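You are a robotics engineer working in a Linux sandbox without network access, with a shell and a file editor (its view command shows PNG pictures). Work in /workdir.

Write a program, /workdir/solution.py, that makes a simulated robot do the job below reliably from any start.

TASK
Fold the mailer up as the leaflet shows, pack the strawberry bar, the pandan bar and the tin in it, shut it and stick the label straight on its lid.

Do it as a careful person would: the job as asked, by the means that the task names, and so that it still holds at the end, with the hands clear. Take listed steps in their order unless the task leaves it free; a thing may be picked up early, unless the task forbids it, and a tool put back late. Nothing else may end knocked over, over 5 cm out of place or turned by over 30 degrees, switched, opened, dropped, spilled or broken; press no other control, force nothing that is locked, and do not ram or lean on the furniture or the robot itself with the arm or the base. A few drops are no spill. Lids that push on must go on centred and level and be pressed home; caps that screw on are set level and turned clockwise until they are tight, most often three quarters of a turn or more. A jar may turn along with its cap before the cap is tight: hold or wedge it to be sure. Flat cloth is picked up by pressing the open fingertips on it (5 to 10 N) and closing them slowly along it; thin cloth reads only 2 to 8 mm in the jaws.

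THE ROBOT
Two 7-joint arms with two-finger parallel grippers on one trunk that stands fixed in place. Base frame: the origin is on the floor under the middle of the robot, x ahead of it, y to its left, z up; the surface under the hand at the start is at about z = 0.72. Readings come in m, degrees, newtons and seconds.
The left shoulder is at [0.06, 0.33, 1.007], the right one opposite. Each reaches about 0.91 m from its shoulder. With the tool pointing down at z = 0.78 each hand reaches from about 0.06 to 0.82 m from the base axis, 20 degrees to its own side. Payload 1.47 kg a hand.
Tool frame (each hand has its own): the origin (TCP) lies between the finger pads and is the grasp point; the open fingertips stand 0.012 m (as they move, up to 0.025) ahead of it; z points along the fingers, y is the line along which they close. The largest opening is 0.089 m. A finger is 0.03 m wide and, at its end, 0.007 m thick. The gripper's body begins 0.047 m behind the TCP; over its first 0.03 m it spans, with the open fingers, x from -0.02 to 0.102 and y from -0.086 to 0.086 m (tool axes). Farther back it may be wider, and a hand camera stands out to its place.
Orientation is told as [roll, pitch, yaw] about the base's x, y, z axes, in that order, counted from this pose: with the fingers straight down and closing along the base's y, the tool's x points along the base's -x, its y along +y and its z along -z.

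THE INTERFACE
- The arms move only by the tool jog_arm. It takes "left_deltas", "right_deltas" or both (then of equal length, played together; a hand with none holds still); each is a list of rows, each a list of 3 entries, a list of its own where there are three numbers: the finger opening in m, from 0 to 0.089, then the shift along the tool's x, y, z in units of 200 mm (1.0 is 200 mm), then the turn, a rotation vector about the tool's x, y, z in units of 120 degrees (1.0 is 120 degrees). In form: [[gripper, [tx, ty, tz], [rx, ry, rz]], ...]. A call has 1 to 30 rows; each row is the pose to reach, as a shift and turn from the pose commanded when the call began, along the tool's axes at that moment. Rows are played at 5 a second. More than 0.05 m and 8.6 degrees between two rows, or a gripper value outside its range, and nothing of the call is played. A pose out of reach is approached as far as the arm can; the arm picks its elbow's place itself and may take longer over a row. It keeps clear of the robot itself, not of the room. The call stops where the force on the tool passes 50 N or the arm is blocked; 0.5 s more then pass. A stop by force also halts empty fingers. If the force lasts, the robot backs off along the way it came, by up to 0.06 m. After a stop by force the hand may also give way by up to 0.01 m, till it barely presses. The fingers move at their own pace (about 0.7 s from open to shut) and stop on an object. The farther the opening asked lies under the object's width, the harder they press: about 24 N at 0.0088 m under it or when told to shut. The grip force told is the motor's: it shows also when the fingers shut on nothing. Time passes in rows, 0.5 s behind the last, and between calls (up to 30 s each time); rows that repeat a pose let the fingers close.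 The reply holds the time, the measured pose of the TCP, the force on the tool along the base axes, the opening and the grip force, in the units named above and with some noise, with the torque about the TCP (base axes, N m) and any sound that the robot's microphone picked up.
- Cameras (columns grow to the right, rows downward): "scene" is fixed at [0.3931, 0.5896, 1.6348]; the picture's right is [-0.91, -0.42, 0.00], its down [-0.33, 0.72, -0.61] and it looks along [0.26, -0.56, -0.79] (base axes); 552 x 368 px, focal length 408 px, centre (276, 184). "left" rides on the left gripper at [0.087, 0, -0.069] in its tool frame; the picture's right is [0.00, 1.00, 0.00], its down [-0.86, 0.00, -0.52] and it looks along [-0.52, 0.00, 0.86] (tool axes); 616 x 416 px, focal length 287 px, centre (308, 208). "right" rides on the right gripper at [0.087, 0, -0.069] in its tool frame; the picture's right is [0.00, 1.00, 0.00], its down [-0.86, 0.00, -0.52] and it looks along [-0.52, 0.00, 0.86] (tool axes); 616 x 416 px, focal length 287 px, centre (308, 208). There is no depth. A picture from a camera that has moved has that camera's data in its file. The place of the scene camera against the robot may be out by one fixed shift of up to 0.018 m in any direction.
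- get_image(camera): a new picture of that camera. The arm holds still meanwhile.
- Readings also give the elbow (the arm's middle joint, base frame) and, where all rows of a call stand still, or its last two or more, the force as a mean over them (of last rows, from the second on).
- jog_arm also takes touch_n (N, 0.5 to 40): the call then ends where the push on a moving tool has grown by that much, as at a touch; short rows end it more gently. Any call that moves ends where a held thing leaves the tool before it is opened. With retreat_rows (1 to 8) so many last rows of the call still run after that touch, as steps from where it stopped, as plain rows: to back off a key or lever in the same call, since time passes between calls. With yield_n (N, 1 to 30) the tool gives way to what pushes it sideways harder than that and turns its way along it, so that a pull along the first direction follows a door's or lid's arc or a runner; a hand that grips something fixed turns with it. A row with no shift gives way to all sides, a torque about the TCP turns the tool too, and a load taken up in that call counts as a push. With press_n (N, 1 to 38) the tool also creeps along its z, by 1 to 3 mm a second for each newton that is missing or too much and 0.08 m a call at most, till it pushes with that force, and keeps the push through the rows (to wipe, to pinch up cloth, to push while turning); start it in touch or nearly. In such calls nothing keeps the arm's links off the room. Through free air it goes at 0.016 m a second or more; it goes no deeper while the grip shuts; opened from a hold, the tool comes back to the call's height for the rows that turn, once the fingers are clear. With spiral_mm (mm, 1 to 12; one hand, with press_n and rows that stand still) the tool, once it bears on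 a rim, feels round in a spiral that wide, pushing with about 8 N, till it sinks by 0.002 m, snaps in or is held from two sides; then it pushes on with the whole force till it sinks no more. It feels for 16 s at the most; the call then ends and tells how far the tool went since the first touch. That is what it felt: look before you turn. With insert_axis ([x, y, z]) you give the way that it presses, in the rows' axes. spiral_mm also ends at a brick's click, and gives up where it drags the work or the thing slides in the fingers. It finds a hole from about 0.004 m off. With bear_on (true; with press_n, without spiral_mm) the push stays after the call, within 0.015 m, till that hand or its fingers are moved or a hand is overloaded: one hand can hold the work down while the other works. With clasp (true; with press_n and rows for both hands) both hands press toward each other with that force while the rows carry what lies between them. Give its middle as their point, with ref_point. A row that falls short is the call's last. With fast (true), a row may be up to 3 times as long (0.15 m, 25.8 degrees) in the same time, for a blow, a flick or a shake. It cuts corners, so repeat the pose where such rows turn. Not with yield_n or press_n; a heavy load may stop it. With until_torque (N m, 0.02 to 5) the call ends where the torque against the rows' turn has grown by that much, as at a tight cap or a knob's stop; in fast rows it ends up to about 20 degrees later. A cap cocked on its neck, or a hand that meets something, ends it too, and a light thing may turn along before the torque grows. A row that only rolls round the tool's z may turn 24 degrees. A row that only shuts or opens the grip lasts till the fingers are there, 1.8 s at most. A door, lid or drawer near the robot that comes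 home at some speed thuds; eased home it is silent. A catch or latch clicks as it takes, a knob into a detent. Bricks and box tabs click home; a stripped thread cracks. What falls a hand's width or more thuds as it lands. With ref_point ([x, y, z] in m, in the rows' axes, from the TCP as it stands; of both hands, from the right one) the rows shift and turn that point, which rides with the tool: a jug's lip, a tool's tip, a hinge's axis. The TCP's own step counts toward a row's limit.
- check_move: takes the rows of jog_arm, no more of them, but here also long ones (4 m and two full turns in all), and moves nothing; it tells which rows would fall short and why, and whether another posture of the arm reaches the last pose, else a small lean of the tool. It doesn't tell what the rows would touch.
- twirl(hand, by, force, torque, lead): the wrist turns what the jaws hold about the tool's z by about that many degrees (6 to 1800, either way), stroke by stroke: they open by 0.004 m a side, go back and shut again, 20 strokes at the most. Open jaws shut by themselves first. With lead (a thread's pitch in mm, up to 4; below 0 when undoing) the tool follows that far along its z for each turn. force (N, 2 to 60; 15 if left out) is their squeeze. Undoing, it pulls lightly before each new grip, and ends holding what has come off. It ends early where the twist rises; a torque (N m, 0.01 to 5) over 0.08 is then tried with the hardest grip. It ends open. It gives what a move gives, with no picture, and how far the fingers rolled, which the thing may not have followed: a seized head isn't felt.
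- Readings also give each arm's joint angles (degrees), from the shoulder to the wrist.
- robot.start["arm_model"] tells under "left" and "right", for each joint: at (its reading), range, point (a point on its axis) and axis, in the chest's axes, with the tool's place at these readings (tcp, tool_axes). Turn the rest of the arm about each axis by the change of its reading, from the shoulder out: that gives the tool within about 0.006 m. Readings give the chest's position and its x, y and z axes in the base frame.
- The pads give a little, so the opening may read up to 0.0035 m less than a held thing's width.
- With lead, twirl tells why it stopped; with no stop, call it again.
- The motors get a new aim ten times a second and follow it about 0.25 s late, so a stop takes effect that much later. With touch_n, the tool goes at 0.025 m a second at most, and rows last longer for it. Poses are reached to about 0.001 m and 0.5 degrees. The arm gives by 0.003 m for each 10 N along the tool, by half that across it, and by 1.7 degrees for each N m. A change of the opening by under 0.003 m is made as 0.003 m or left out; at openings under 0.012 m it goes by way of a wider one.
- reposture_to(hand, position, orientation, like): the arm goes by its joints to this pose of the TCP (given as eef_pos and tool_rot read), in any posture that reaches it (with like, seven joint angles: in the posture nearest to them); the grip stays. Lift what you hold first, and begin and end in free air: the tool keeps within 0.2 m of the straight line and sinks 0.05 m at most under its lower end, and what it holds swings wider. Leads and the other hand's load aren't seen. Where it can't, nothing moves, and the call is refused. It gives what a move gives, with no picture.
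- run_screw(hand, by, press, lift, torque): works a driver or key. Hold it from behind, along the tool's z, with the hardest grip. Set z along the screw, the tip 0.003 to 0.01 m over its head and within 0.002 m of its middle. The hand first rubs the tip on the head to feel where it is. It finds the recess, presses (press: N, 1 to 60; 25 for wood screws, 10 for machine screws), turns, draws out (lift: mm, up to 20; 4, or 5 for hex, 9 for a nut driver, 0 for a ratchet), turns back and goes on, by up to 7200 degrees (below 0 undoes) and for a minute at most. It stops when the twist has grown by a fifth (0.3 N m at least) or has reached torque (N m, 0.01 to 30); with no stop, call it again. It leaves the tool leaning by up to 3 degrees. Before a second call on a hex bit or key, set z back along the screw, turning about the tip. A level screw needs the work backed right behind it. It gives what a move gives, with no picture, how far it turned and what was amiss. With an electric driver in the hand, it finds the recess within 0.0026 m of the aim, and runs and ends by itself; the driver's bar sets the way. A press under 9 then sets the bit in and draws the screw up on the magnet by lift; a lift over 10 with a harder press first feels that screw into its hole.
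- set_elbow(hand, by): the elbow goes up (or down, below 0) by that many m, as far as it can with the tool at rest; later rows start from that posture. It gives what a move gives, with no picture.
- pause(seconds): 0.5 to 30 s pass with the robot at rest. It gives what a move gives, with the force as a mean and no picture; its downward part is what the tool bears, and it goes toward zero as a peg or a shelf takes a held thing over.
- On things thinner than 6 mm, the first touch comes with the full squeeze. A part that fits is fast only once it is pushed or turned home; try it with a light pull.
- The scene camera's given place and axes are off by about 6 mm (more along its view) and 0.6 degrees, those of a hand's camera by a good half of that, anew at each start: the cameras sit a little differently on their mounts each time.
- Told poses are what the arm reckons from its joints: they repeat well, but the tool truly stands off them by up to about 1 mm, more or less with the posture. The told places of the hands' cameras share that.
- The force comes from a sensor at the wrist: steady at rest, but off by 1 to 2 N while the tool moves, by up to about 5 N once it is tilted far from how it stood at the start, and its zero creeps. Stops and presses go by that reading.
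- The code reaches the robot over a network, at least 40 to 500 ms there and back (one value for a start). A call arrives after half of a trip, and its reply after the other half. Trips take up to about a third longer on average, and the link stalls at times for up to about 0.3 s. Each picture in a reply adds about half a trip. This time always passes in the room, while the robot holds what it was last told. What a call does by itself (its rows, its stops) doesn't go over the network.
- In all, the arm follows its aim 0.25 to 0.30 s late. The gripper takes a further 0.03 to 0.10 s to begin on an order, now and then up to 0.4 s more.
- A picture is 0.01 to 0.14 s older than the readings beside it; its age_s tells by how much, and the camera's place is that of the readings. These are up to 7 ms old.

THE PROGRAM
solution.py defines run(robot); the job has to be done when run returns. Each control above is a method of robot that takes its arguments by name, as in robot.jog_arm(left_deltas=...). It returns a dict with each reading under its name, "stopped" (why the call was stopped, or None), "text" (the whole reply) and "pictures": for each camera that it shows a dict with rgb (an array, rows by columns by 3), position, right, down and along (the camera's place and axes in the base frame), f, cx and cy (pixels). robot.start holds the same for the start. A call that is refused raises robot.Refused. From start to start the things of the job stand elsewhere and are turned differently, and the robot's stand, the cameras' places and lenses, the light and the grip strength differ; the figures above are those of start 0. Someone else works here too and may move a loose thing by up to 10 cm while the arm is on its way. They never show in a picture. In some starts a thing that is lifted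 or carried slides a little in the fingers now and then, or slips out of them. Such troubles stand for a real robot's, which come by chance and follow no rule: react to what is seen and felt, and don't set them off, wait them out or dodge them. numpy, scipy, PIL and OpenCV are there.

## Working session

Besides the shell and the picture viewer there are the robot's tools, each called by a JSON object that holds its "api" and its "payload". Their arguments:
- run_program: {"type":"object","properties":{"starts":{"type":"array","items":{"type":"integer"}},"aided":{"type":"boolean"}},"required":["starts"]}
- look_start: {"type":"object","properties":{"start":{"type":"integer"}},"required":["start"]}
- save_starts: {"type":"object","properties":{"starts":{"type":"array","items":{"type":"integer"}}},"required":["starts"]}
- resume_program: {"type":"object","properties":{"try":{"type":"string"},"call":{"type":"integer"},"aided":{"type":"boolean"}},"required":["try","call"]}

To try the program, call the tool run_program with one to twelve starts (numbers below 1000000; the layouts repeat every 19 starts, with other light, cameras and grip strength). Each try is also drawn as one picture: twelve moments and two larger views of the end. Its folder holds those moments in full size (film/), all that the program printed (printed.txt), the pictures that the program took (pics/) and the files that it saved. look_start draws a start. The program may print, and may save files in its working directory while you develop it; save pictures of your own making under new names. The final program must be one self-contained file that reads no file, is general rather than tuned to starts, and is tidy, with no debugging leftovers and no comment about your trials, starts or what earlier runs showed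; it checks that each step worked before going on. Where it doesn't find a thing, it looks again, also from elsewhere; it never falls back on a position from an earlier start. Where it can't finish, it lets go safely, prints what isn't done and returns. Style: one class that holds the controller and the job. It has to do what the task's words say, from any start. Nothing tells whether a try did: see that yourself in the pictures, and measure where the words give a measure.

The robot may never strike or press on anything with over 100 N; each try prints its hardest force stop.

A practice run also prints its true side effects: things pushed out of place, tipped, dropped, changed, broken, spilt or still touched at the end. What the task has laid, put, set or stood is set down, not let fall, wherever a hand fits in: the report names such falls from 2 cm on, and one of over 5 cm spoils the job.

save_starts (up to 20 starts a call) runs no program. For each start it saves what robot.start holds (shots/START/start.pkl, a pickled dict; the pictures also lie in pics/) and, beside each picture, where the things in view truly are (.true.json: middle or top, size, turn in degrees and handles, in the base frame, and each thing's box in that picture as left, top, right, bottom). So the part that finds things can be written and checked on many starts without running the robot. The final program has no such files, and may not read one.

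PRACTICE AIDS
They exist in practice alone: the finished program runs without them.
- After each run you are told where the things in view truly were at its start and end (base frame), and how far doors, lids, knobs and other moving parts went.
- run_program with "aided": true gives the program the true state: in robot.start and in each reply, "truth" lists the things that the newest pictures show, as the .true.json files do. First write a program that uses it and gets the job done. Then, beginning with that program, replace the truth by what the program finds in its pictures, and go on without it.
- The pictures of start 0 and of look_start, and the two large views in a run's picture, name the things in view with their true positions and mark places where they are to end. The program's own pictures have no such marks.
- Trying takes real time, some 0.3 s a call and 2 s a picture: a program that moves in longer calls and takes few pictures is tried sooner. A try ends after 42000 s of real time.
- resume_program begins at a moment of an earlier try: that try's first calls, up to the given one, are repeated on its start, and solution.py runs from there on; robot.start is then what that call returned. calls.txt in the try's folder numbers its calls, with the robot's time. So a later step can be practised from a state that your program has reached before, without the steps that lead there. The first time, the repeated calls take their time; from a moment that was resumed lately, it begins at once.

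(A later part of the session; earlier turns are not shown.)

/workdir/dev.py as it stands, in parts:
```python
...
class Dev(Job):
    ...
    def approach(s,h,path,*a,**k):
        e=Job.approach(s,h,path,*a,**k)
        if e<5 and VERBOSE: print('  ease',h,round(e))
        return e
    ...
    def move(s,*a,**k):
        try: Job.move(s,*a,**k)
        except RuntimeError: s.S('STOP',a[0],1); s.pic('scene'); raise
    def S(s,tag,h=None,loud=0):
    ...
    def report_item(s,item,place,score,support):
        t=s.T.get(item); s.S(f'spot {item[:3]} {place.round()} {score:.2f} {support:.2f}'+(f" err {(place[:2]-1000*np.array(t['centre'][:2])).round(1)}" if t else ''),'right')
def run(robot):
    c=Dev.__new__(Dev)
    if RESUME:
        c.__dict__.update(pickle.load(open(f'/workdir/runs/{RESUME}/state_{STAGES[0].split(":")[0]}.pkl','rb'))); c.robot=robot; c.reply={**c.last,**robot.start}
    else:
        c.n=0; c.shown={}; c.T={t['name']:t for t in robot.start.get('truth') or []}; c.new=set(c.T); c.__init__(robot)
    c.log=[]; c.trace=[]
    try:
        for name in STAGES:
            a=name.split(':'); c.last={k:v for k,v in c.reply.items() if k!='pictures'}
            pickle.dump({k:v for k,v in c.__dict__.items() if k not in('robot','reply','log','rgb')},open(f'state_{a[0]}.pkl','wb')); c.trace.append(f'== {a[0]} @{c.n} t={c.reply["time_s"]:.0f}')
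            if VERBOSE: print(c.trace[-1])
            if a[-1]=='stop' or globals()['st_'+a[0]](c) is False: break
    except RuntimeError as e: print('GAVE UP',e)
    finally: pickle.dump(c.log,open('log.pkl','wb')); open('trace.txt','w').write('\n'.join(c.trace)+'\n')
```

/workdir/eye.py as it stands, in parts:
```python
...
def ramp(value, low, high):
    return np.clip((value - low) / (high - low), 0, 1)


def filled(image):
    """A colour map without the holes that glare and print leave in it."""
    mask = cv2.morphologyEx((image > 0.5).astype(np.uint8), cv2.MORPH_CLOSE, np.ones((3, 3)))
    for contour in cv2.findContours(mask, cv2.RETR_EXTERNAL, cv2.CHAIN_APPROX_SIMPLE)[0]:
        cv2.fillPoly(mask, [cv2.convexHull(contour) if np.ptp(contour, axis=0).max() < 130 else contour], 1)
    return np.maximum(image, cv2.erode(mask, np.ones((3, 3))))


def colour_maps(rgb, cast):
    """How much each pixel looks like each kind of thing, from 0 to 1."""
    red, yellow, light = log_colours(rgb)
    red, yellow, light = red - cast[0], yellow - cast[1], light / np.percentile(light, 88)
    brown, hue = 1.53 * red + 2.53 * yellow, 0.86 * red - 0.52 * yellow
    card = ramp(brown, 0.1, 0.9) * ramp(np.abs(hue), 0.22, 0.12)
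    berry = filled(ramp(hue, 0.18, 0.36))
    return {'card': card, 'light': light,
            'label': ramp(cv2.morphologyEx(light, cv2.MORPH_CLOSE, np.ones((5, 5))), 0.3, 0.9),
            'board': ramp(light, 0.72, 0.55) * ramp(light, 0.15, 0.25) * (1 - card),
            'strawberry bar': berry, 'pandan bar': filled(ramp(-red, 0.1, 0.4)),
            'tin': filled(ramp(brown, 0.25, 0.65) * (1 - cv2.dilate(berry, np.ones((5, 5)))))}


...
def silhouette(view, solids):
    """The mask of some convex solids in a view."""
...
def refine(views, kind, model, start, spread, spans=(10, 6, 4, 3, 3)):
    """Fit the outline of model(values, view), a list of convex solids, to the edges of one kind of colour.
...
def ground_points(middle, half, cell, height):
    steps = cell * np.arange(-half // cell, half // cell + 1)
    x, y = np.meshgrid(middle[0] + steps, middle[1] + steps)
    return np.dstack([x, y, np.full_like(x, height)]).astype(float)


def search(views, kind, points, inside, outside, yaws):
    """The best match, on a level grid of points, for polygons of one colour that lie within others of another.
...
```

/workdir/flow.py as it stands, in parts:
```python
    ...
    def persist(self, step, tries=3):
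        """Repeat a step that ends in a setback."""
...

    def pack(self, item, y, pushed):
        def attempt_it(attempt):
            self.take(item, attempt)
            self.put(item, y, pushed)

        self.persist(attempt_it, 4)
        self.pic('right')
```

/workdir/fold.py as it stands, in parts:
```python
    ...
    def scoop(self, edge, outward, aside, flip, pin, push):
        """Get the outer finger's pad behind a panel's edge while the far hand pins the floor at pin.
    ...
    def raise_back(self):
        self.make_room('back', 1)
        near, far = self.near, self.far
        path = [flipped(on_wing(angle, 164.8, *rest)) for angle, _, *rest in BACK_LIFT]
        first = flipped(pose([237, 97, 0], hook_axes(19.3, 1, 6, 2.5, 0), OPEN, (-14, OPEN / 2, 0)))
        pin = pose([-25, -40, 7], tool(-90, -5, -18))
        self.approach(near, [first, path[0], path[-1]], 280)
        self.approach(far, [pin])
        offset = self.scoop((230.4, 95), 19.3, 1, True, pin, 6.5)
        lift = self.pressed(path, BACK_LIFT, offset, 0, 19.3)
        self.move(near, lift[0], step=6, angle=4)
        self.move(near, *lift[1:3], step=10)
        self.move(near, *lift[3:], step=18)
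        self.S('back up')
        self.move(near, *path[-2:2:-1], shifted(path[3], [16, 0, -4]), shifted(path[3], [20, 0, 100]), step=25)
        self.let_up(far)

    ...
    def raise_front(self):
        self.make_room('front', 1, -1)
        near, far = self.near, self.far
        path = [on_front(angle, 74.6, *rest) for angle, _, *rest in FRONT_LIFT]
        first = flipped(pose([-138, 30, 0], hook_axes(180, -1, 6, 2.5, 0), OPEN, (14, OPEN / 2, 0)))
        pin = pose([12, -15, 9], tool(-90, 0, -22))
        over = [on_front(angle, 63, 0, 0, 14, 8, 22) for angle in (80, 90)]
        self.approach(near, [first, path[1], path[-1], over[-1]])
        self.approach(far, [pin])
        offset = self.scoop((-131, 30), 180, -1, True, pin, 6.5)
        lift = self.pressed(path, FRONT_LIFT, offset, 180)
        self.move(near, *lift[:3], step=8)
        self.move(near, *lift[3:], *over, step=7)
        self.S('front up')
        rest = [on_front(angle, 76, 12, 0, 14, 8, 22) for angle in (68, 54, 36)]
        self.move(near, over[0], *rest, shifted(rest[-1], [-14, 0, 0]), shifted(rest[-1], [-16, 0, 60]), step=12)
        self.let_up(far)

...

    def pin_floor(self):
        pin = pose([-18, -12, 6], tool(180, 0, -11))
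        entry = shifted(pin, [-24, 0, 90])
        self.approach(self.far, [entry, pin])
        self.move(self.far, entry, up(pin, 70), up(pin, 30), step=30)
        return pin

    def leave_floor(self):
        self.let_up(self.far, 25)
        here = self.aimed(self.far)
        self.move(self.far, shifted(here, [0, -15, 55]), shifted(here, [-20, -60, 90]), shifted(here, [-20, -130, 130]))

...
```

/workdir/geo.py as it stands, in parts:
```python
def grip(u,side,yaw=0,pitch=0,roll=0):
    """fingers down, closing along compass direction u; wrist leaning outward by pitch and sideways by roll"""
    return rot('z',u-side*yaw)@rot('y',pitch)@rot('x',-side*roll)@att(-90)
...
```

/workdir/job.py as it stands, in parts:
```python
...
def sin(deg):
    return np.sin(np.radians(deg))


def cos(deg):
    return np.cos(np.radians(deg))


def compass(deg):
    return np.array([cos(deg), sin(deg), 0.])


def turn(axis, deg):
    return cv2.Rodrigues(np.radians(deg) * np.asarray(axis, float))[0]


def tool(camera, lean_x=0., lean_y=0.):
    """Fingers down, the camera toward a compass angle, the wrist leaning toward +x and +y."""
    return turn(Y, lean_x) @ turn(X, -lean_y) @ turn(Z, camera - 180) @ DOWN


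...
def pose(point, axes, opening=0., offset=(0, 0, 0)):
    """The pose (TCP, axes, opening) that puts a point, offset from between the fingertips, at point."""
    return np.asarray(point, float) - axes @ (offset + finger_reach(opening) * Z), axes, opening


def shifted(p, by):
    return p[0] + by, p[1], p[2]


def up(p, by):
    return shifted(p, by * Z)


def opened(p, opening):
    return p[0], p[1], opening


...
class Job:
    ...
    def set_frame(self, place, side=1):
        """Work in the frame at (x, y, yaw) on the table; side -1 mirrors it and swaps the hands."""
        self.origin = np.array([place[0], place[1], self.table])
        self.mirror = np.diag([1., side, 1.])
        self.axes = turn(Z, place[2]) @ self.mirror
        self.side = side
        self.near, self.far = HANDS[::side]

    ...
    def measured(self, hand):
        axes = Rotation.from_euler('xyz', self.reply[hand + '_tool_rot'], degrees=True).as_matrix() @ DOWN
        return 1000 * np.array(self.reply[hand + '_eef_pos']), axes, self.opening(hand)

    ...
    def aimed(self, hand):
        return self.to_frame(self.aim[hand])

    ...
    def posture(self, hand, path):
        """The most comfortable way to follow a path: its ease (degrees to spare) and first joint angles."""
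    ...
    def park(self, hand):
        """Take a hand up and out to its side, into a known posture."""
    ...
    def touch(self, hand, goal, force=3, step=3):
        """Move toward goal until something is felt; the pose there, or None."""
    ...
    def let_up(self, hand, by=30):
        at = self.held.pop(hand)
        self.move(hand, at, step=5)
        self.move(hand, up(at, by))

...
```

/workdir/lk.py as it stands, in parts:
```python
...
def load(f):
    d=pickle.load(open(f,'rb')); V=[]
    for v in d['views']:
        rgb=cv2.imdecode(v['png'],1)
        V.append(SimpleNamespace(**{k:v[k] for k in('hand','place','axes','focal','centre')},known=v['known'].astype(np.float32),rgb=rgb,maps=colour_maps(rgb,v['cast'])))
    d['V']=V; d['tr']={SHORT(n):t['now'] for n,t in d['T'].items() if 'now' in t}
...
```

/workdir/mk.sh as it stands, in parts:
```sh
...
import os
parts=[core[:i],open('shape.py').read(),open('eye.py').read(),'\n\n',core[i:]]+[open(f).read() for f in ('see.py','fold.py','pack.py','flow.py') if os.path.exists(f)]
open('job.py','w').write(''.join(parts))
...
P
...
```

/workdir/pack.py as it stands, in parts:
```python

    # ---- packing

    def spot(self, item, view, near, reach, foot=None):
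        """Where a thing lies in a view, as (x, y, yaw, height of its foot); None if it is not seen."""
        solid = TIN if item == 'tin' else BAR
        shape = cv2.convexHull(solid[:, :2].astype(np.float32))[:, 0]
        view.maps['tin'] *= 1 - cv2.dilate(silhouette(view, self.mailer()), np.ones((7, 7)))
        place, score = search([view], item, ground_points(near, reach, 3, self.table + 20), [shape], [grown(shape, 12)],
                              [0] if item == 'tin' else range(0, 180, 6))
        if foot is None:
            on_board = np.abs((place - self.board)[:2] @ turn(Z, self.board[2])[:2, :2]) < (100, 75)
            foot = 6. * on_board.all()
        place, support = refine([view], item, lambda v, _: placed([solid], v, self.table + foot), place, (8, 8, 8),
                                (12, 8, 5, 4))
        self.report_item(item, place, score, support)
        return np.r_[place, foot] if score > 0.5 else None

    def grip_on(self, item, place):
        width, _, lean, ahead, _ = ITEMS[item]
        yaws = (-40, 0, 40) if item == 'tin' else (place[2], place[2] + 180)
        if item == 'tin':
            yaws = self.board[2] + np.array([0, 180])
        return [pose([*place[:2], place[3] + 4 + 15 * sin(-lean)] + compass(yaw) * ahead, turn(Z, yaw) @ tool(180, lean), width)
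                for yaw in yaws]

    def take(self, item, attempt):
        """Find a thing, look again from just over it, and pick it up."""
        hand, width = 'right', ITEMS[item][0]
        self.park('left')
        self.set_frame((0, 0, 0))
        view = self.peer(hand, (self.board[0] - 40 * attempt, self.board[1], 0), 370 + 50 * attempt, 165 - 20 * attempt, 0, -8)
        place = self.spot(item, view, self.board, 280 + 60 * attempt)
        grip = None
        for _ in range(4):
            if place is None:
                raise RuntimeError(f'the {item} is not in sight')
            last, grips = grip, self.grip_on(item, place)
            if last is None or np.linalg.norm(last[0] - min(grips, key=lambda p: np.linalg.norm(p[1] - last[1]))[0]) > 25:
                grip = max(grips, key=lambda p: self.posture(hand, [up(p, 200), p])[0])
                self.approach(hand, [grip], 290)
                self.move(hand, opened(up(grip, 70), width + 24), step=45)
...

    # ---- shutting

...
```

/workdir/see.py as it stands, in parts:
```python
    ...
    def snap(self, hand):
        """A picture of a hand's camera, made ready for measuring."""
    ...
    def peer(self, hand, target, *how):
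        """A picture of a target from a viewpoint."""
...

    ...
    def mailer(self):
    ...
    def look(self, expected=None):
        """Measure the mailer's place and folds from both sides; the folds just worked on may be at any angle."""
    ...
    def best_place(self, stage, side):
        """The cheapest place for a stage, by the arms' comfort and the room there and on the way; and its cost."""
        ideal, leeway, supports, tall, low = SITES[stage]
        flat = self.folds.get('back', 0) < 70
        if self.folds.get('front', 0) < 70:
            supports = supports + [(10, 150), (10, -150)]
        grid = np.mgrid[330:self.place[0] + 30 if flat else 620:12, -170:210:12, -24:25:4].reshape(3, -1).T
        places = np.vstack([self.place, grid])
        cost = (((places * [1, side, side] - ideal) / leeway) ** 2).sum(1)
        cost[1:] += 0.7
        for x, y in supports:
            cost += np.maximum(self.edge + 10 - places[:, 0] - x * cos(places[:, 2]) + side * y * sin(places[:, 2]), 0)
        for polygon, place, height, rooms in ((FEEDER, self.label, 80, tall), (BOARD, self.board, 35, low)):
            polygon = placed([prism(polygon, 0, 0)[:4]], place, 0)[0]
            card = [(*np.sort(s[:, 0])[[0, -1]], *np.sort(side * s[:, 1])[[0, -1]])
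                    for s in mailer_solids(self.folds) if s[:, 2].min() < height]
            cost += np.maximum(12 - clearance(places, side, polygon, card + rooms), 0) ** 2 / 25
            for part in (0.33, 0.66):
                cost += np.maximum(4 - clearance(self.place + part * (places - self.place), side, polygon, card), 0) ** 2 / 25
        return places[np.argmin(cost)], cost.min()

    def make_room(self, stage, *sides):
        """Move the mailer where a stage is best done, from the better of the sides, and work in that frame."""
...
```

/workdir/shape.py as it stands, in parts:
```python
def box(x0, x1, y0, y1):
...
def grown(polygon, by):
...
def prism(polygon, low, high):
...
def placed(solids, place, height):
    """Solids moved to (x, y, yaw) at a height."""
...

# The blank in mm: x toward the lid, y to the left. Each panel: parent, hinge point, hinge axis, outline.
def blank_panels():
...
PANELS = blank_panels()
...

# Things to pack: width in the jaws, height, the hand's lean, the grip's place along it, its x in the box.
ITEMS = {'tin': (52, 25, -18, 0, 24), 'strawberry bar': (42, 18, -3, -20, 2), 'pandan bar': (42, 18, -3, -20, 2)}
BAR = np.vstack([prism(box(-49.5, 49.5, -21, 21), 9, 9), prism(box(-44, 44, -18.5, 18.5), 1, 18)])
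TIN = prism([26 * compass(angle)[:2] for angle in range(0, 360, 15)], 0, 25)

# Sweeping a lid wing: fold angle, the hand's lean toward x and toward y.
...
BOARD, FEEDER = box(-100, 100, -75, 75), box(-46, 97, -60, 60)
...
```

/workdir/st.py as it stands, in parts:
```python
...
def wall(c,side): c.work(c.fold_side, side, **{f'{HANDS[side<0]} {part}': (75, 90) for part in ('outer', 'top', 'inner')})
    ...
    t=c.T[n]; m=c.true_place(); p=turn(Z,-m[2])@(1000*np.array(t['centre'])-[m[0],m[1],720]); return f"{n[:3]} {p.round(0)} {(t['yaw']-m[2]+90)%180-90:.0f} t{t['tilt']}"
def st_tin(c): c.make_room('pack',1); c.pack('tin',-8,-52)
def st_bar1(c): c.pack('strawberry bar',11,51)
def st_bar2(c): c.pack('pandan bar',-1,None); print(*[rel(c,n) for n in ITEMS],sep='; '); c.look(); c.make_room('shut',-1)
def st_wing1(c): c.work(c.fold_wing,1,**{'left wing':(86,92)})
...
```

View /workdir/v/a.png

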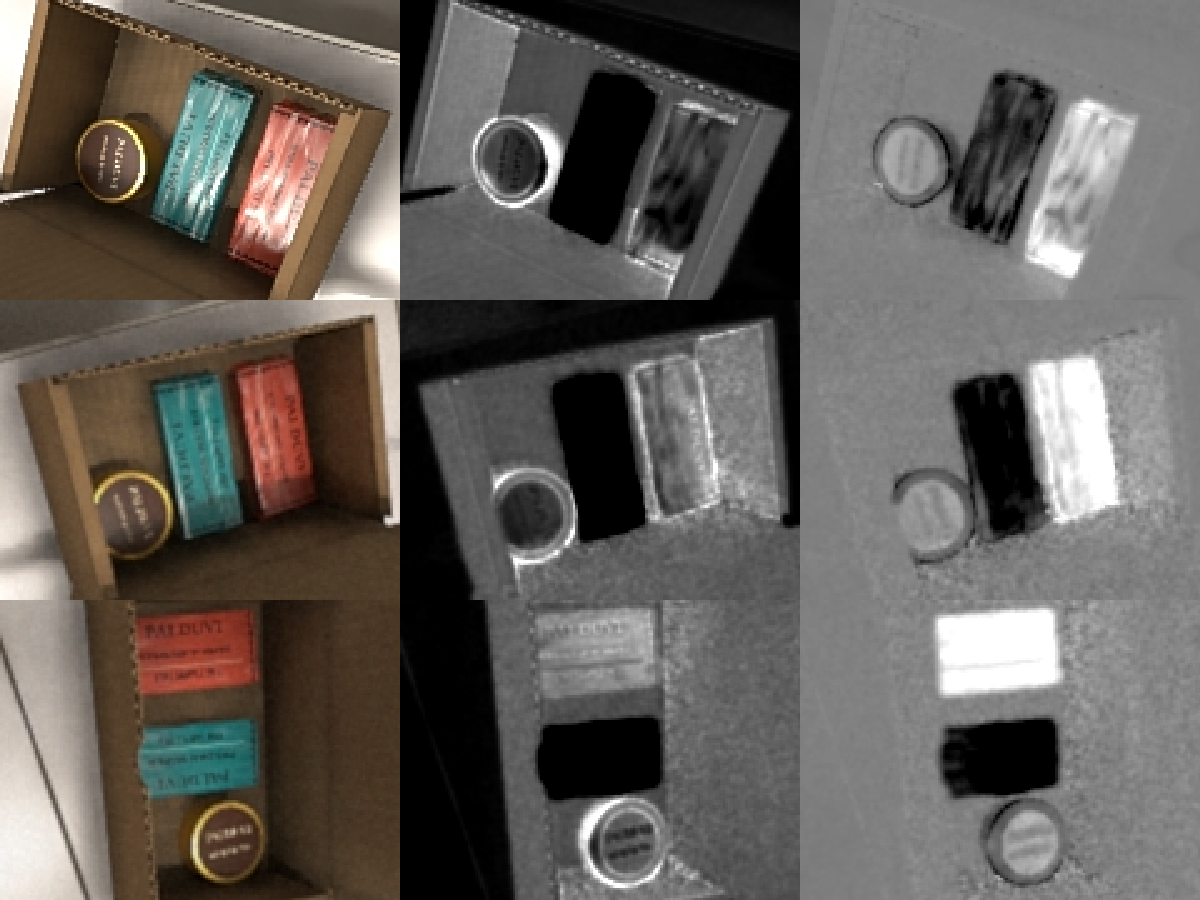

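```bash
cd /workdir && python3 - <<'E'
def sub(f,a,b):
    s=open(f).read(); assert s.count(a)==1,(f,a,s.count(a)); open(f,'w').write(s.replace(a,b))
sub('eye.py',"""    berry = filled(ramp(hue, 0.18, 0.36))
""","""    berry, pandan = filled(ramp(hue, 0.18, 0.36)), filled(ramp(-red, 0.1, 0.4))
    no_bar = 1 - cv2.dilate(np.maximum(berry, pandan), np.ones((5, 5)))
""")
sub('eye.py',"""            'strawberry bar': berry, 'pandan bar': filled(ramp(-red, 0.1, 0.4)),
            'tin': filled(ramp(brown, 0.25, 0.65) * (1 - cv2.dilate(berry, np.ones((5, 5)))))}""",
"""            'strawberry bar': berry, 'pandan bar': pandan, 'tin': filled(ramp(brown, 0.25, 0.65) * no_bar),
            'gold': filled(ramp(-hue, 0.04, 0.14) * ramp(brown, 0.5, 0.9) * no_bar)}""")
sub('shape.py',"""# Things to pack: width in the jaws, height, the hand's lean, the grip's place along it, its x in the box.
ITEMS = {'tin': (52, 25, -18, 0, 24), 'strawberry bar': (42, 18, -3, -20, 2), 'pandan bar': (42, 18, -3, -20, 2)}
BAR = np.vstack([prism(box(-49.5, 49.5, -21, 21), 9, 9), prism(box(-44, 44, -18.5, 18.5), 1, 18)])
TIN = prism([26 * compass(angle)[:2] for angle in range(0, 360, 15)], 0, 25)
""","""# Things to pack: the solid, its width, the hand's lean and place along it, where it is set down and its last y.
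BAR = np.vstack([prism(box(-49.5, 49.5, -21, 21), 9, 9), prism(box(-44, 44, -18.5, 18.5), 1, 18)])
TIN = prism([26 * compass(angle)[:2] for angle in range(0, 360, 15)], 0, 25)
ITEMS = {'tin': SimpleNamespace(solid=TIN, width=52, lean=-18, ahead=0, x=23, y=-5, last=-51),
         'strawberry bar': SimpleNamespace(solid=BAR, width=42, lean=-3, ahead=-20, x=2, y=8, last=52),
         'pandan bar': SimpleNamespace(solid=BAR, width=42, lean=-3, ahead=-20, x=2, y=1, last=1)}


def grip_on(thing, place, foot):
    \"\"\"The hand on a thing that lies at (x, y, yaw) and at the height foot.\"\"\"
    point = [place[0], place[1], foot + 4 - 15 * sin(thing.lean)] + thing.ahead * compass(place[2])
    return pose(point, turn(Z, place[2]) @ tool(180, thing.lean), thing.width)

""")
s=open('pack.py').read(); j=s.index('    # ---- shutting')
new='''
    # ---- packing

    def spot(self, item, view, near, reach):
        """Where a thing lies in a view, as (x, y, yaw) and the height of its foot; None if it is not seen."""
        solid = ITEMS[item].solid
        shape = cv2.convexHull(solid[:, :2].astype(np.float32))[:, 0]
        on_card = cv2.dilate(silhouette(view, self.mailer()), np.ones((7, 7))) > 0
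        view.maps['tin'] = np.where(on_card, view.maps['gold'], view.maps['tin'])
        place, score = search([view], item, ground_points(near, reach, 3, self.table + 20), [shape], [grown(shape, 12)],
                              [0] if solid is TIN else range(0, 180, 6))
        foot = 6 * within(place, self.board, BOARD) + 3 * within(place, self.place, PANELS['floor'][3])
        place, support = refine([view], item, lambda v, _: placed([solid], v, self.table + foot), place, (8, 8, 8),
                                (12, 8, 5, 4))
        self.report_item(item, place, score, support)
        return (place, foot) if score > 0.45 and score + support > 1.1 else None

    def packed(self, item):
        """Whether a thing is seen inside the mailer."""
        for camera, lean in ((180, 8), (165, 4)):
            self.set_frame(self.place)
            found = self.spot(item, self.peer('right', (0, 0, 0), 430, camera, lean, camera - 180), self.place, 90)
            if found and within(found[0], self.place, PANELS['floor'][3]):
                return True
        return False

    def take(self, item, attempt):
        """Find a thing, look again from just over it until it lies where it was expected, and pick it up."""
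        hand, thing = 'right', ITEMS[item]
        self.set_frame((0, 0, 0))
        middle = self.board + (0, 0.4, 0.7)[attempt % 3] * (self.place - self.board)
        view = self.peer(hand, (*middle[:2], 0), 400 + 40 * (attempt % 3), 165 - 12 * attempt, 0, -8)
        found, yaw, wide = self.spot(item, view, middle, 240), None, thing.width + 24
        for _ in range(4):
            if not found:
                break
            place, foot = found
            yaws = (self.board if thing.solid is TIN else place)[2] + np.array([0, 180])
            if yaw is not None:
                yaw = max(yaws, key=lambda option: cos(option - yaw))
                if np.linalg.norm(place[:2] - self.aimed(hand)[0][:2] + thing.ahead * compass(yaw)[:2]) < 25:
                    return self.pick_up(item, grip_on(thing, (*place[:2], yaw), foot))
            grips = {yaw: grip_on(thing, (*place[:2], yaw), foot) for yaw in yaws}
            yaw = max(grips, key=lambda yaw: self.posture(hand, [up(grips[yaw], 200), grips[yaw]])[0])
            self.approach(hand, [grips[yaw]], 290)
            self.move(hand, opened(up(grips[yaw], 70), wide), step=45)
            found = self.spot(item, self.snap(hand), place, 150)
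        raise RuntimeError(f'the {item} is not in sight')

    def pick_up(self, item, grip):
        hand, width = 'right', grip[2]
        self.move(hand, opened(up(grip, 70), width + 24), opened(up(grip, 36), width + 24))
        if self.touch(hand, opened(grip, width + 24), force=8, step=5):
            raise RuntimeError(f'something is in the way of the fingers at the {item}')
        for opening in (width + 4, width - 3):
            self.move(hand, opened(grip, opening), settle=3)
        self.S('grip', hand)
        self.move(hand, opened(up(grip, 30), width - 3), step=10, carrying=True, settle=3)
        self.S('lifted', hand)
        self.check_grip(item)

    def check_grip(self, item):
        if not -2 < self.opening('right') - ITEMS[item].width < 6:
            raise RuntimeError(f'the {item} is not in the hand')

    def slip(self, item, grip):
        """How a bar has shifted (x, z) and tipped in the fingers, seen against the grip that took it."""
        thing, view, hand = ITEMS[item], self.snap('right'), self.measured('right')

        def model(values, _):
            solid = (thing.solid - grip[0]) @ turn(Y, values[2]).T + [values[0], 0, values[1]]
            return [solid @ grip[1] @ hand[1].T + hand[0]]

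        evidence = (2 * view.maps[item] - 1) * view.known
        start = max(np.mgrid[-18:19:6, -12:7:6, -16:33:8].reshape(3, -1).T,
                    key=lambda v: np.vdot(silhouette(view, model(v, view)), evidence) - 10 * np.abs(v).sum())
        values, support = refine([view], item, model, start, (4, 4, 5), (14, 8, 5, 4))
        self.report_slip(item, grip, values, support, view)
        return values

    def put(self, item):
        """Lower a held thing to the mailer's floor, allowing for how it sits in the fingers, and let go."""
        hand, thing = 'right', ITEMS[item]
        self.set_frame(self.place)
        down = opened(grip_on(thing, (thing.x, thing.y, 0), 3), thing.width - 3)
        entry = shifted(down, [-30, 0, 130])
        self.approach(hand, [entry, down])
        self.move(hand, entry, step=30, carrying=True, settle=1)
        self.check_grip(item)
        if thing.solid is BAR:
            x, z, tip = self.slip(item, grip_on(thing, (0, 0, 0), 0))
            level = turn(Y, -np.clip(tip, -3, 14))
            down = down[0] - level @ [np.clip(x, -8, 14), 0, min(z, 2)], level @ down[1], down[2]
        self.move(hand, up(down, 82), up(down, 24), step=15, carrying=True)
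        self.S('low', hand)
        at = self.touch(hand, up(down, -4), force=6, step=3) or down
        self.S(f'down {at[0][2] - down[0][2]:.1f}', hand)
        self.move(hand, opened(up(at, 0.5), thing.width + 6), settle=2)
        if thing.last != thing.y:
            self.push_aside(thing)
        here = self.aimed(hand)
        self.move(hand, shifted(here, -70 * here[1][:, 2]), shifted(here, [-30, 0, 60] - 70 * here[1][:, 2]), step=20)

    def push_aside(self, thing):
        """With the fingers still astride a thing, push it to its side wall; the hand rolls to clear that wall."""
        way, opening = np.sign(thing.last - thing.y), thing.width + 6
        x, lean, height = (thing.x, thing.lean, 15) if thing.solid is TIN else (thing.x - 4, -7, 13)
        path = [pose([x, thing.y + part * (thing.last - thing.y) - way * (thing.width / 2 + 2 * (part == 0)), height],
                     tool(180, lean, -way * 30 * part ** 0.7), opening, (0, -way * opening / 2, 0))
                for part in np.linspace(0, 1, 7)]
        self.move('right', *path, step=8, angle=5, settle=2)
        self.S('pushed', 'right')
        self.move('right', shifted(path[-1], [0, -2 * way, 3]))

    def pack(self, item):
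        def attempt_it(attempt):
            self.park('left')
            if attempt == 0 or not self.packed(item):
                self.take(item, attempt)
                self.put(item)
                if not self.packed(item):
                    self.look()
                    raise RuntimeError(f'the {item} is not in the mailer')

        self.persist(attempt_it, 7)

'''
open('pack.py','w').write(new+s[j:])
s=open('flow.py').read(); open('flow.py','w').write(s[:s.index('\n    def pack(self')])
sub('shape.py',"""# The blank in mm""","""def within(point, place, rectangle):
    \"\"\"Whether a point lies in a rectangle centred at (x, y, yaw).\"\"\"
    return bool((np.abs((point - place)[:2] @ turn(Z, place[2])[:2, :2]) < np.max(rectangle, 0)).all())


# The blank in mm""")
# front pin
sub('fold.py',"""        pin = pose([12, -15, 9], tool(-90, 0, -22))
""","")
sub('fold.py',"""        self.approach(far, [pin])
        offset = self.scoop((-131, 30), 180, -1, True, pin, 6.5)""","""        offset = self.scoop((-131, 30), 180, -1, True, self.pin_floor(-45, -24), 6.5)""")
sub('fold.py',"""shifted(rest[-1], [-16, 0, 60]), step=12)
        self.let_up(far)""","""shifted(rest[-1], [-16, 0, 60]), step=12)
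        self.leave_floor()""")
sub('fold.py',"""        self.make_room('front', 1, -1)
        near, far = self.near, self.far
        path = [on_front""","""        self.make_room('front', 1, -1)
        near = self.near
        path = [on_front""")
sub('fold.py',"""    def pin_floor(self):
        pin = pose([-18, -12, 6], tool(180, 0, -11))
        entry = shifted(pin, [-24, 0, 90])
        self.approach(self.far, [entry, pin])
        self.move(self.far, entry, up(pin, 70), up(pin, 30), step=30)
""","""    def pin_floor(self, y=-12, lean=-11):
        \"\"\"Bring the far hand in under the standing lid, to just over the place where it is to pin the floor.\"\"\"
        pin = pose([-18, y, 3 - 15 * sin(lean)], tool(180, -3, lean))
        entry = shifted(pin, [-24, 0, 90])
        self.approach(self.far, [entry, pin])
        self.move(self.far, entry, shifted(pin, [-8, 0, 55]), up(pin, 25), step=30)
""")
sub('fold.py',"shifted(here, [0, -15, 55]), shifted(here, [-20, -60, 90])","shifted(here, [-8, -15, 55]), shifted(here, [-24, -60, 90])")
# staying put is judged more leniently at the table's edge
sub('see.py',"""        for x, y in supports:
            cost += np.maximum(self.edge + 10 - places""","""        margin = np.r_[4, np.full(len(grid), 12)]
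        for x, y in supports:
            cost += np.maximum(self.edge + margin - places""")
sub('st.py',"c.pack('tin',-8,-52)","c.pack('tin')"); sub('st.py',"c.pack('strawberry bar',11,51)","c.pack('strawberry bar')"); sub('st.py',"c.pack('pandan bar',-1,None)","c.pack('pandan bar')")
sub('dev.py',"def run(robot):","""    def report_slip(s,item,grip,values,support,view):
        t=s.T.get(item); x=''
        if t:
            h=s.measured('right'); c=grip[1]@h[1].T@(1000*np.array(t['centre'])-h[0])+grip[0]-[0,0,9]; x=f" true centre {c.round(1)} t{t['tilt']}"
        s.S(f'slip {values.round(1)} {support:.2f}'+x,'right',np.abs(values).max()>3)
def run(robot):""")
E
./mk.sh "tin end" 068_start46; python3 - <<'E'
exec(open('/workdir/lk.py').read())
rows=[]
for f,i in (('/workdir/runs/067_start38/look_530.pkl',0),('/workdir/runs/067_start38/look_530.pkl',1),('/workdir/runs/067_start38/look_584.pkl',1)):
    d=load(f); v=d['V'][i]; shape=cv2.convexHull(TIN[:,:2].astype(np.float32))[:,0]
    p,s=search([v],'gold',ground_points(d['place'],90,3,740),[shape],[grown(shape,12)],[0]); p,u=refine([v],'gold',lambda x,_:placed([TIN],x,723),p,(8,8,8),(12,8,5,4)); print(p,s,u,d['T']['tin']['centre'])
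E
```

```text
068_start46 call 418
[482.3 -85.   -0.4] 0.7381778 0.6 [0.482, -0.084, 0.735]
[484.6 -77.5   0.2] 0.7378019 0.4230769230769231 [0.482, -0.084, 0.735]
[ 574.1 -155.9    0.2] 0.6676067 0.45 [0.571, -0.159, 0.735]
```

```bash
cd /workdir && python3 - <<'E'
def sub(f,a,b):
    s=open(f).read(); assert s.count(a)==1,(f,a,s.count(a)); open(f,'w').write(s.replace(a,b))
sub('pack.py',"""        foot = 6 * within(place, self.board, BOARD) + 3 * within(place, self.place, PANELS['floor'][3])
""","""        inside = within(place, self.place, PANELS['floor'][3])
        foot = 3 if inside else 6 * within(place, self.board, BOARD)
""")
sub('pack.py',"if score > 0.45 and score + support > 1.1 else","if score > 0.45 and (inside or score + support > 1.1) else")
E
./mk.sh "survey end"
```

```text
(no output)
```

{"api": "run_program", "payload": {"starts": [46,52], "aided": true}}

```text
start 46: the program ran to its end; ended at 561 s after 307 calls; force stops 0; side effects: none; picture: runs/069_start46/film.png
truly, at the start (base frame, m): mailer middle [0.415, 0.062, 0.721], turned -90.0 degrees; strawberry bar middle [0.591, -0.286, 0.735], turned 170.0 degrees; mailer inside top [0.419, 0.062, 0.723], turned -90.0 degrees; pandan bar middle [0.58, -0.359, 0.735], turned 173.0 degrees; tin middle [0.479, -0.305, 0.738], turned 172.0 degrees; label middle [0.549, 0.342, 0.795], turned -88.0 degrees; mailer back wall middle [0.509, 0.061, 0.721], turned to -0.0 degrees (shut 90.0, open 0.0); mailer left back ear middle [0.508, 0.177, 0.721], turned to 0.0 degrees (shut 90.0, open 0.0); mailer left outer wall middle [0.415, 0.193, 0.721], turned to -0.0 degrees (shut 90.0, open 0.0); mailer lid middle [0.601, 0.061, 0.721], turned to -0.0 degrees (shut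 90.0, open 0.0); mailer left lid wing middle [0.601, 0.171, 0.721], turned to 0.0 degrees (shut 90.0, open 0.0); mailer left wall top middle [0.416, 0.234, 0.721], turned to 0.0 degrees (shut 90.0, open 0.0); mailer right back ear middle [0.507, -0.054, 0.721], turned to 0.0 degrees (shut 90.0, open 0.0); mailer front wall middle [0.321, 0.062, 0.721], turned to 0.0 degrees (shut 90.0, open 0.0); mailer left front ear middle [0.323, 0.178, 0.721], turned to -0.0 degrees (shut 90.0, open 0.0); mailer left inner wall middle [0.416, 0.274, 0.721], turned to 0.0 degrees (shut 90.0, open 0.0)
truly, at the end (base frame, m): mailer middle [0.451, 0.046, 0.721], turned -82.0 degrees; strawberry bar middle [0.591, -0.286, 0.735], turned 170.0 degrees; mailer inside top [0.455, 0.047, 0.723], turned -82.0 degrees; pandan bar middle [0.58, -0.359, 0.735], turned 173.0 degrees; tin middle [0.479, -0.305, 0.738], turned 172.0 degrees; label middle [0.549, 0.342, 0.795], turned -88.0 degrees; mailer tuck flap middle [0.505, 0.054, 0.94], turned to -0.0 degrees (shut 90.0, open 0.0); mailer left lid wing middle [0.49, 0.163, 0.851], turned to 1.3 degrees (shut 90.0, open 0.0); mailer right lid wing middle [0.521, -0.055, 0.851], turned to 0.0 degrees (shut 90.0, open 0.0); mailer lid middle [0.506, 0.054, 0.851], turned to 0.6 degrees (shut 90.0, open 0.0); mailer left back ear middle [0.506, 0.166, 0.758], turned to -35.5 degrees (shut 90.0, open 0.0); mailer right back ear middle [0.537, -0.053, 0.758], turned to -35.5 degrees (shut 90.0, open 0.0); near empty carton flap middle [0.779, -0.135, 1.004], turned to 212.0 degrees (shut 0.0, open 190.0); mailer back wall middle [0.507, 0.054, 0.759], turned to 90.2 degrees (shut 90.0, open 0.0); mailer right wall top middle [0.475, -0.124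, 0.722], turned to 0.2 degrees (shut 90.0, open 0.0); mailer left wall top middle [0.427, 0.216, 0.722], turned to 0.3 degrees (shut 90.0, open 0.0)
truly, parts that move: mailer back wall turns from 90 (shut) to 0 (open) degrees: -0 at the start, -0 to 160.6 on the way, 90.2 at the end; mailer left back ear turns from 90 (shut) to 0 (open) degrees: 0 at the start, -71.7 to 0 on the way, -35.5 at the end; mailer left outer wall turns from 90 (shut) to 0 (open) degrees: -0 at the start, -0 to 0.2 on the way, 0 at the end; mailer lid turns from 90 (shut) to 0 (open) degrees: -0 at the start, -0 to 10.2 on the way, 0.6 at the end; mailer left lid wing turns from 90 (shut) to 0 (open) degrees: 0 at the start, -0.2 to 12 on the way, 1.3 at the end; mailer left wall top turns from 90 (shut) to 0 (open) degrees: 0 at the start, 0 to 0.3 on the way, 0.3 at the end; mailer right back ear turns from 90 (shut) to 0 (open) degrees: 0 at the start, -71.7 to 0 on the way, -35.5 at the end; mailer front wall turns from 90 (shut) to 0 (open) degrees: 0 at the start, 0 to 4.9 on the way, 0 at the end
survey 0.90 0.97 [414.5  63.1  -0.4   4.4   1.6  -4.    0.2   0.3   0.3   2.8  -2.4   3.5
  -0.2   0.2  -0.3]
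edge 233 board [ 545. -307.  170.] 0.77
label [550.9 342.6   1.8] 0.71 0.67
room back 1 [415.  63.  -0.] -> [402.  46.  12.] cost 0.7
look@61 s0.95 err [0.  0.6 0.4] 
look@90 s0.90 err [ 0.4  1.3 -0.4] back=33(33)
look@114 s0.88 err [-0.6  0.9 -0.5] back=95(96) lid=2(1) tuck=0(-0) Lbe=-34(-36) Rbe=-37(-36)
room front -1 [403.  50.   9.] -> [450.  46.   4.] cost 1.1
look@135 s0.93 err [-0.6  0.7  0.1] 
look@173 s0.92 err [ 0.5  0.7 -0.5] front=-1(0)
look@211 s0.93 err [-0.2  1.2  0.4] front=-1(0)
look@249 s0.93 err [-0.5  0.9  0.3] front=-1(0)
room front -1 [449.  51.  12.] -> [450.  46.   4.] cost 1.1
look@269 s0.93 err [-0.1  0.8 -0.1] 
look@307 s0.94 err [-0.3  1.  -0. ] front=0(0)
GAVE UP the front fold does not hold

start 52: the program ran to its end; ended at 1363 s after 662 calls; force stops 0; side effects: none; picture: runs/069_start52/film.png
truly, at the start (base frame, m): mailer middle [0.524, 0.162, 0.721], turned -120.0 degrees; strawberry bar middle [0.676, -0.134, 0.735], turned -85.0 degrees; mailer inside top [0.527, 0.16, 0.723], turned -120.0 degrees; pandan bar middle [0.749, -0.125, 0.735], turned -82.0 degrees; tin middle [0.724, -0.237, 0.738], turned -83.0 degrees; label middle [0.733, 0.386, 0.795], turned -89.0 degrees; mailer left front ear middle [0.501, 0.308, 0.721], turned to -0.0 degrees (shut 90.0, open 0.0); mailer left wall top middle [0.61, 0.311, 0.721], turned to 0.0 degrees (shut 90.0, open 0.0); mailer left outer wall middle [0.589, 0.275, 0.721], turned to -0.0 degrees (shut 90.0, open 0.0); mailer left inner wall middle [0.63, 0.345, 0.721], turned to 0.0 degrees (shut 90.0, open 0.0); mailer right inner wall middle [0.418, -0.022, 0.721], turned to 0.0 degrees (shut 90.0, open 0.0); mailer right wall top middle [0.438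, 0.013, 0.721], turned to 0.0 degrees (shut 90.0, open 0.0); mailer left back ear middle [0.662, 0.215, 0.721], turned to 0.0 degrees (shut 90.0, open 0.0); mailer front wall middle [0.443, 0.209, 0.721], turned to 0.0 degrees (shut 90.0, open 0.0); label feeder middle [0.77, 0.387, 0.757], turned -89.0 degrees; mailer right back ear middle [0.546, 0.016, 0.721], turned to 0.0 degrees (shut 90.0, open 0.0)
truly, at the end (base frame, m): mailer middle [0.465, -0.04, 0.721], turned -91.0 degrees; strawberry bar middle [0.47, 0.013, 0.732], turned 179.0 degrees; mailer inside top [0.469, -0.04, 0.723], turned -91.0 degrees; pandan bar middle [0.751, -0.126, 0.735], turned -83.0 degrees; tin middle [0.487, -0.089, 0.735], turned -175.0 degrees; label middle [0.733, 0.386, 0.795], turned -89.0 degrees; mailer tuck flap middle [0.523, -0.04, 0.94], turned to 0.0 degrees (shut 90.0, open 0.0); mailer right lid wing middle [0.521, -0.15, 0.851], turned to 0.0 degrees (shut 90.0, open 0.0); near empty carton flap middle [0.929, -0.035, 1.004], turned to 212.0 degrees (shut 0.0, open 190.0); mailer lid middle [0.522, -0.04, 0.851], turned to 0.0 degrees (shut 90.0, open 0.0); sample board middle [0.712, -0.17, 0.723], turned -84.0 degrees; strawberry wafer multipack middle [0.951, -0.356, 0.977], turned 87.0 degrees; pandan wafer multipack middle [0.951, -0.358, 0.889], turned 87.0 degrees; mailer right wall top middle [0.464, -0.13, 0.796], turned to 91.6 degrees (shut 90.0, open 0.0); mailer left lid wing middle [0.524, 0.07, 0.851], turned to -0.1 degrees (shut 90.0, open 0.0); mailer back wall middle [0.521, -0.04, 0.759], turned to 89.4 degrees (shut 90.0, open 0.0)
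truly, parts that move: mailer left front ear turns from 90 (shut) to 0 (open) degrees: -0 at the start, -63.8 to 158.2 on the way, 89.5 at the end; mailer left wall top turns from 90 (shut) to 0 (open) degrees: 0 at the start, -0.2 to 98.1 on the way, 90.5 at the end; mailer left outer wall turns from 90 (shut) to 0 (open) degrees: -0 at the start, -0 to 90.3 on the way, 89.6 at the end; mailer left inner wall turns from 90 (shut) to 0 (open) degrees: 0 at the start, 0 to 109 on the way, 89 at the end; mailer right inner wall turns from 90 (shut) to 0 (open) degrees: 0 at the start, 0 to 109.3 on the way, 87.9 at the end; mailer right wall top turns from 90 (shut) to 0 (open) degrees: 0 at the start, -0.3 to 92.6 on the way, 91.6 at the end; mailer left back ear turns from 90 (shut) to 0 (open) degrees: 0 at the start, -73 to 152.9 on the way, 89.5 at the end; mailer front wall turns from 90 (shut) to 0 (open) degrees: 0 at the start, 0 to 158.5 on the way, 89.7 at the end
ey 0.88 0.90 [523.1 162.9 -30.3   0.2  -1.6 -13.6  -0.    0.1   0.4  -0.1   2.6   1.5
  -0.3  -0.4  -0.1]
edge 383 board [ 708. -172.   95.] 0.77
label [733.9 385.9   1.2] 0.72 0.52
room back 1 [523. 163. -30.] -> [438.  70.  16.] cost 1.7
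look@60 s0.88 err [-1.   1.1 -0.2] 
room back 1 [456. 101.   4.] -> [438.  46.  12.] cost 1.4
look@81 s0.87 err [-1.3  0.3 -0.2] 
look@109 s0.85 err [-1.4  0.6 -0.1] back=34(34)
look@133 s0.86 err [-1.5  1.3 -0.3] back=95(97) lid=5(1) tuck=-3(0) Lbe=-37(-37) Rbe=-40(-37)
room front -1 [440.  54.  11.] -> [546.  58.   4.] cost 1.8
look@153 s0.89 err [-0.4  0.6  0.1] 
room front -1 [528.  58.   5.] -> [546.  58.   4.] cost 1.7
look@174 s0.91 err [-0.6  0.4  0.2] 
look@212 s0.90 err [-0.7  1.1  0.1] front=-1(0)
room front -1 [544.  59.   7.] -> [546.  58.   4.] cost 1.7
look@232 s0.92 err [-0.6  0.9 -0.2] 
look@270 s0.91 err [-0.4  0.5 -0.4] front=5(7)
room front -1 [548.  60.   8.] -> [546.  70.   0.] cost 1.8
look@290 s0.92 err [-0.5  1.  -0.4] 
look@326 s0.92 err [-0.2  1.  -0.2] front=32(34)
look@349 s0.88 err [-0.8  0.4  0.4] Lbe=-44(-37) front=91(93) Lfe=-27(-31) Rfe=-30(-31)
room side -1 [553.  70.   5.] -> [462.  34.   0.] cost 0.7
look@364 s0.87 err [-0.9  0.4 -0.3] 
look@393 s0.89 err [-0.9  1.2 -0.4] Rbe=81(81) Rfe=80(82)
  !425 heard: click, click
look@445 s0.86 err [-1.4  0.9 -0.6] Ro=90(90) Rtop=90(92) Ri=90(88)
room side 1 [461.  36.  -1.] -> [462. -38.   0.] cost 0.7
look@460 s0.86 err [-0.9  1.2 -0.5] 
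  !487 refused right it found no way there; nothing moved
look@491 s0.88 err [-1.2  0.9 -0.6] Lbe=81(81) Lfe=80(83)
  !523 heard: click, click
look@544 s0.91 err [-1.2  0.9  0.2] Lo=91(90) Ltop=90(90) Li=90(89)
  !558 right hand out of reach, approached as far as the arm can: row 6 (row 6: the arm is stretched; short by 0.017 m and 0.0 degrees)
  !559 refused right it found no way there; nothing moved
  !560 right hand out of reach, approached as far as the arm can: row 1 (row 1: the arm is stretched; short by 0.013 m and 0.0 degrees)
  !561 refused right it found no way there; nothing moved
slip [-6.   5.7 -8.5] 0.76 true centre [-0.  -0.1  0. ] t0: F 0.5 0.6 -1.2 g 42/5 | 
Trying again: the right arm cannot reach its work.
Trying again: the right arm cannot reach its work.
Trying again: the pandan bar is not in sight.
Trying again: the right arm cannot reach its work.
Trying again: the right arm cannot reach its work.
Trying again: the right arm cannot reach its work.
GAVE UP the pandan bar is not in sight
```

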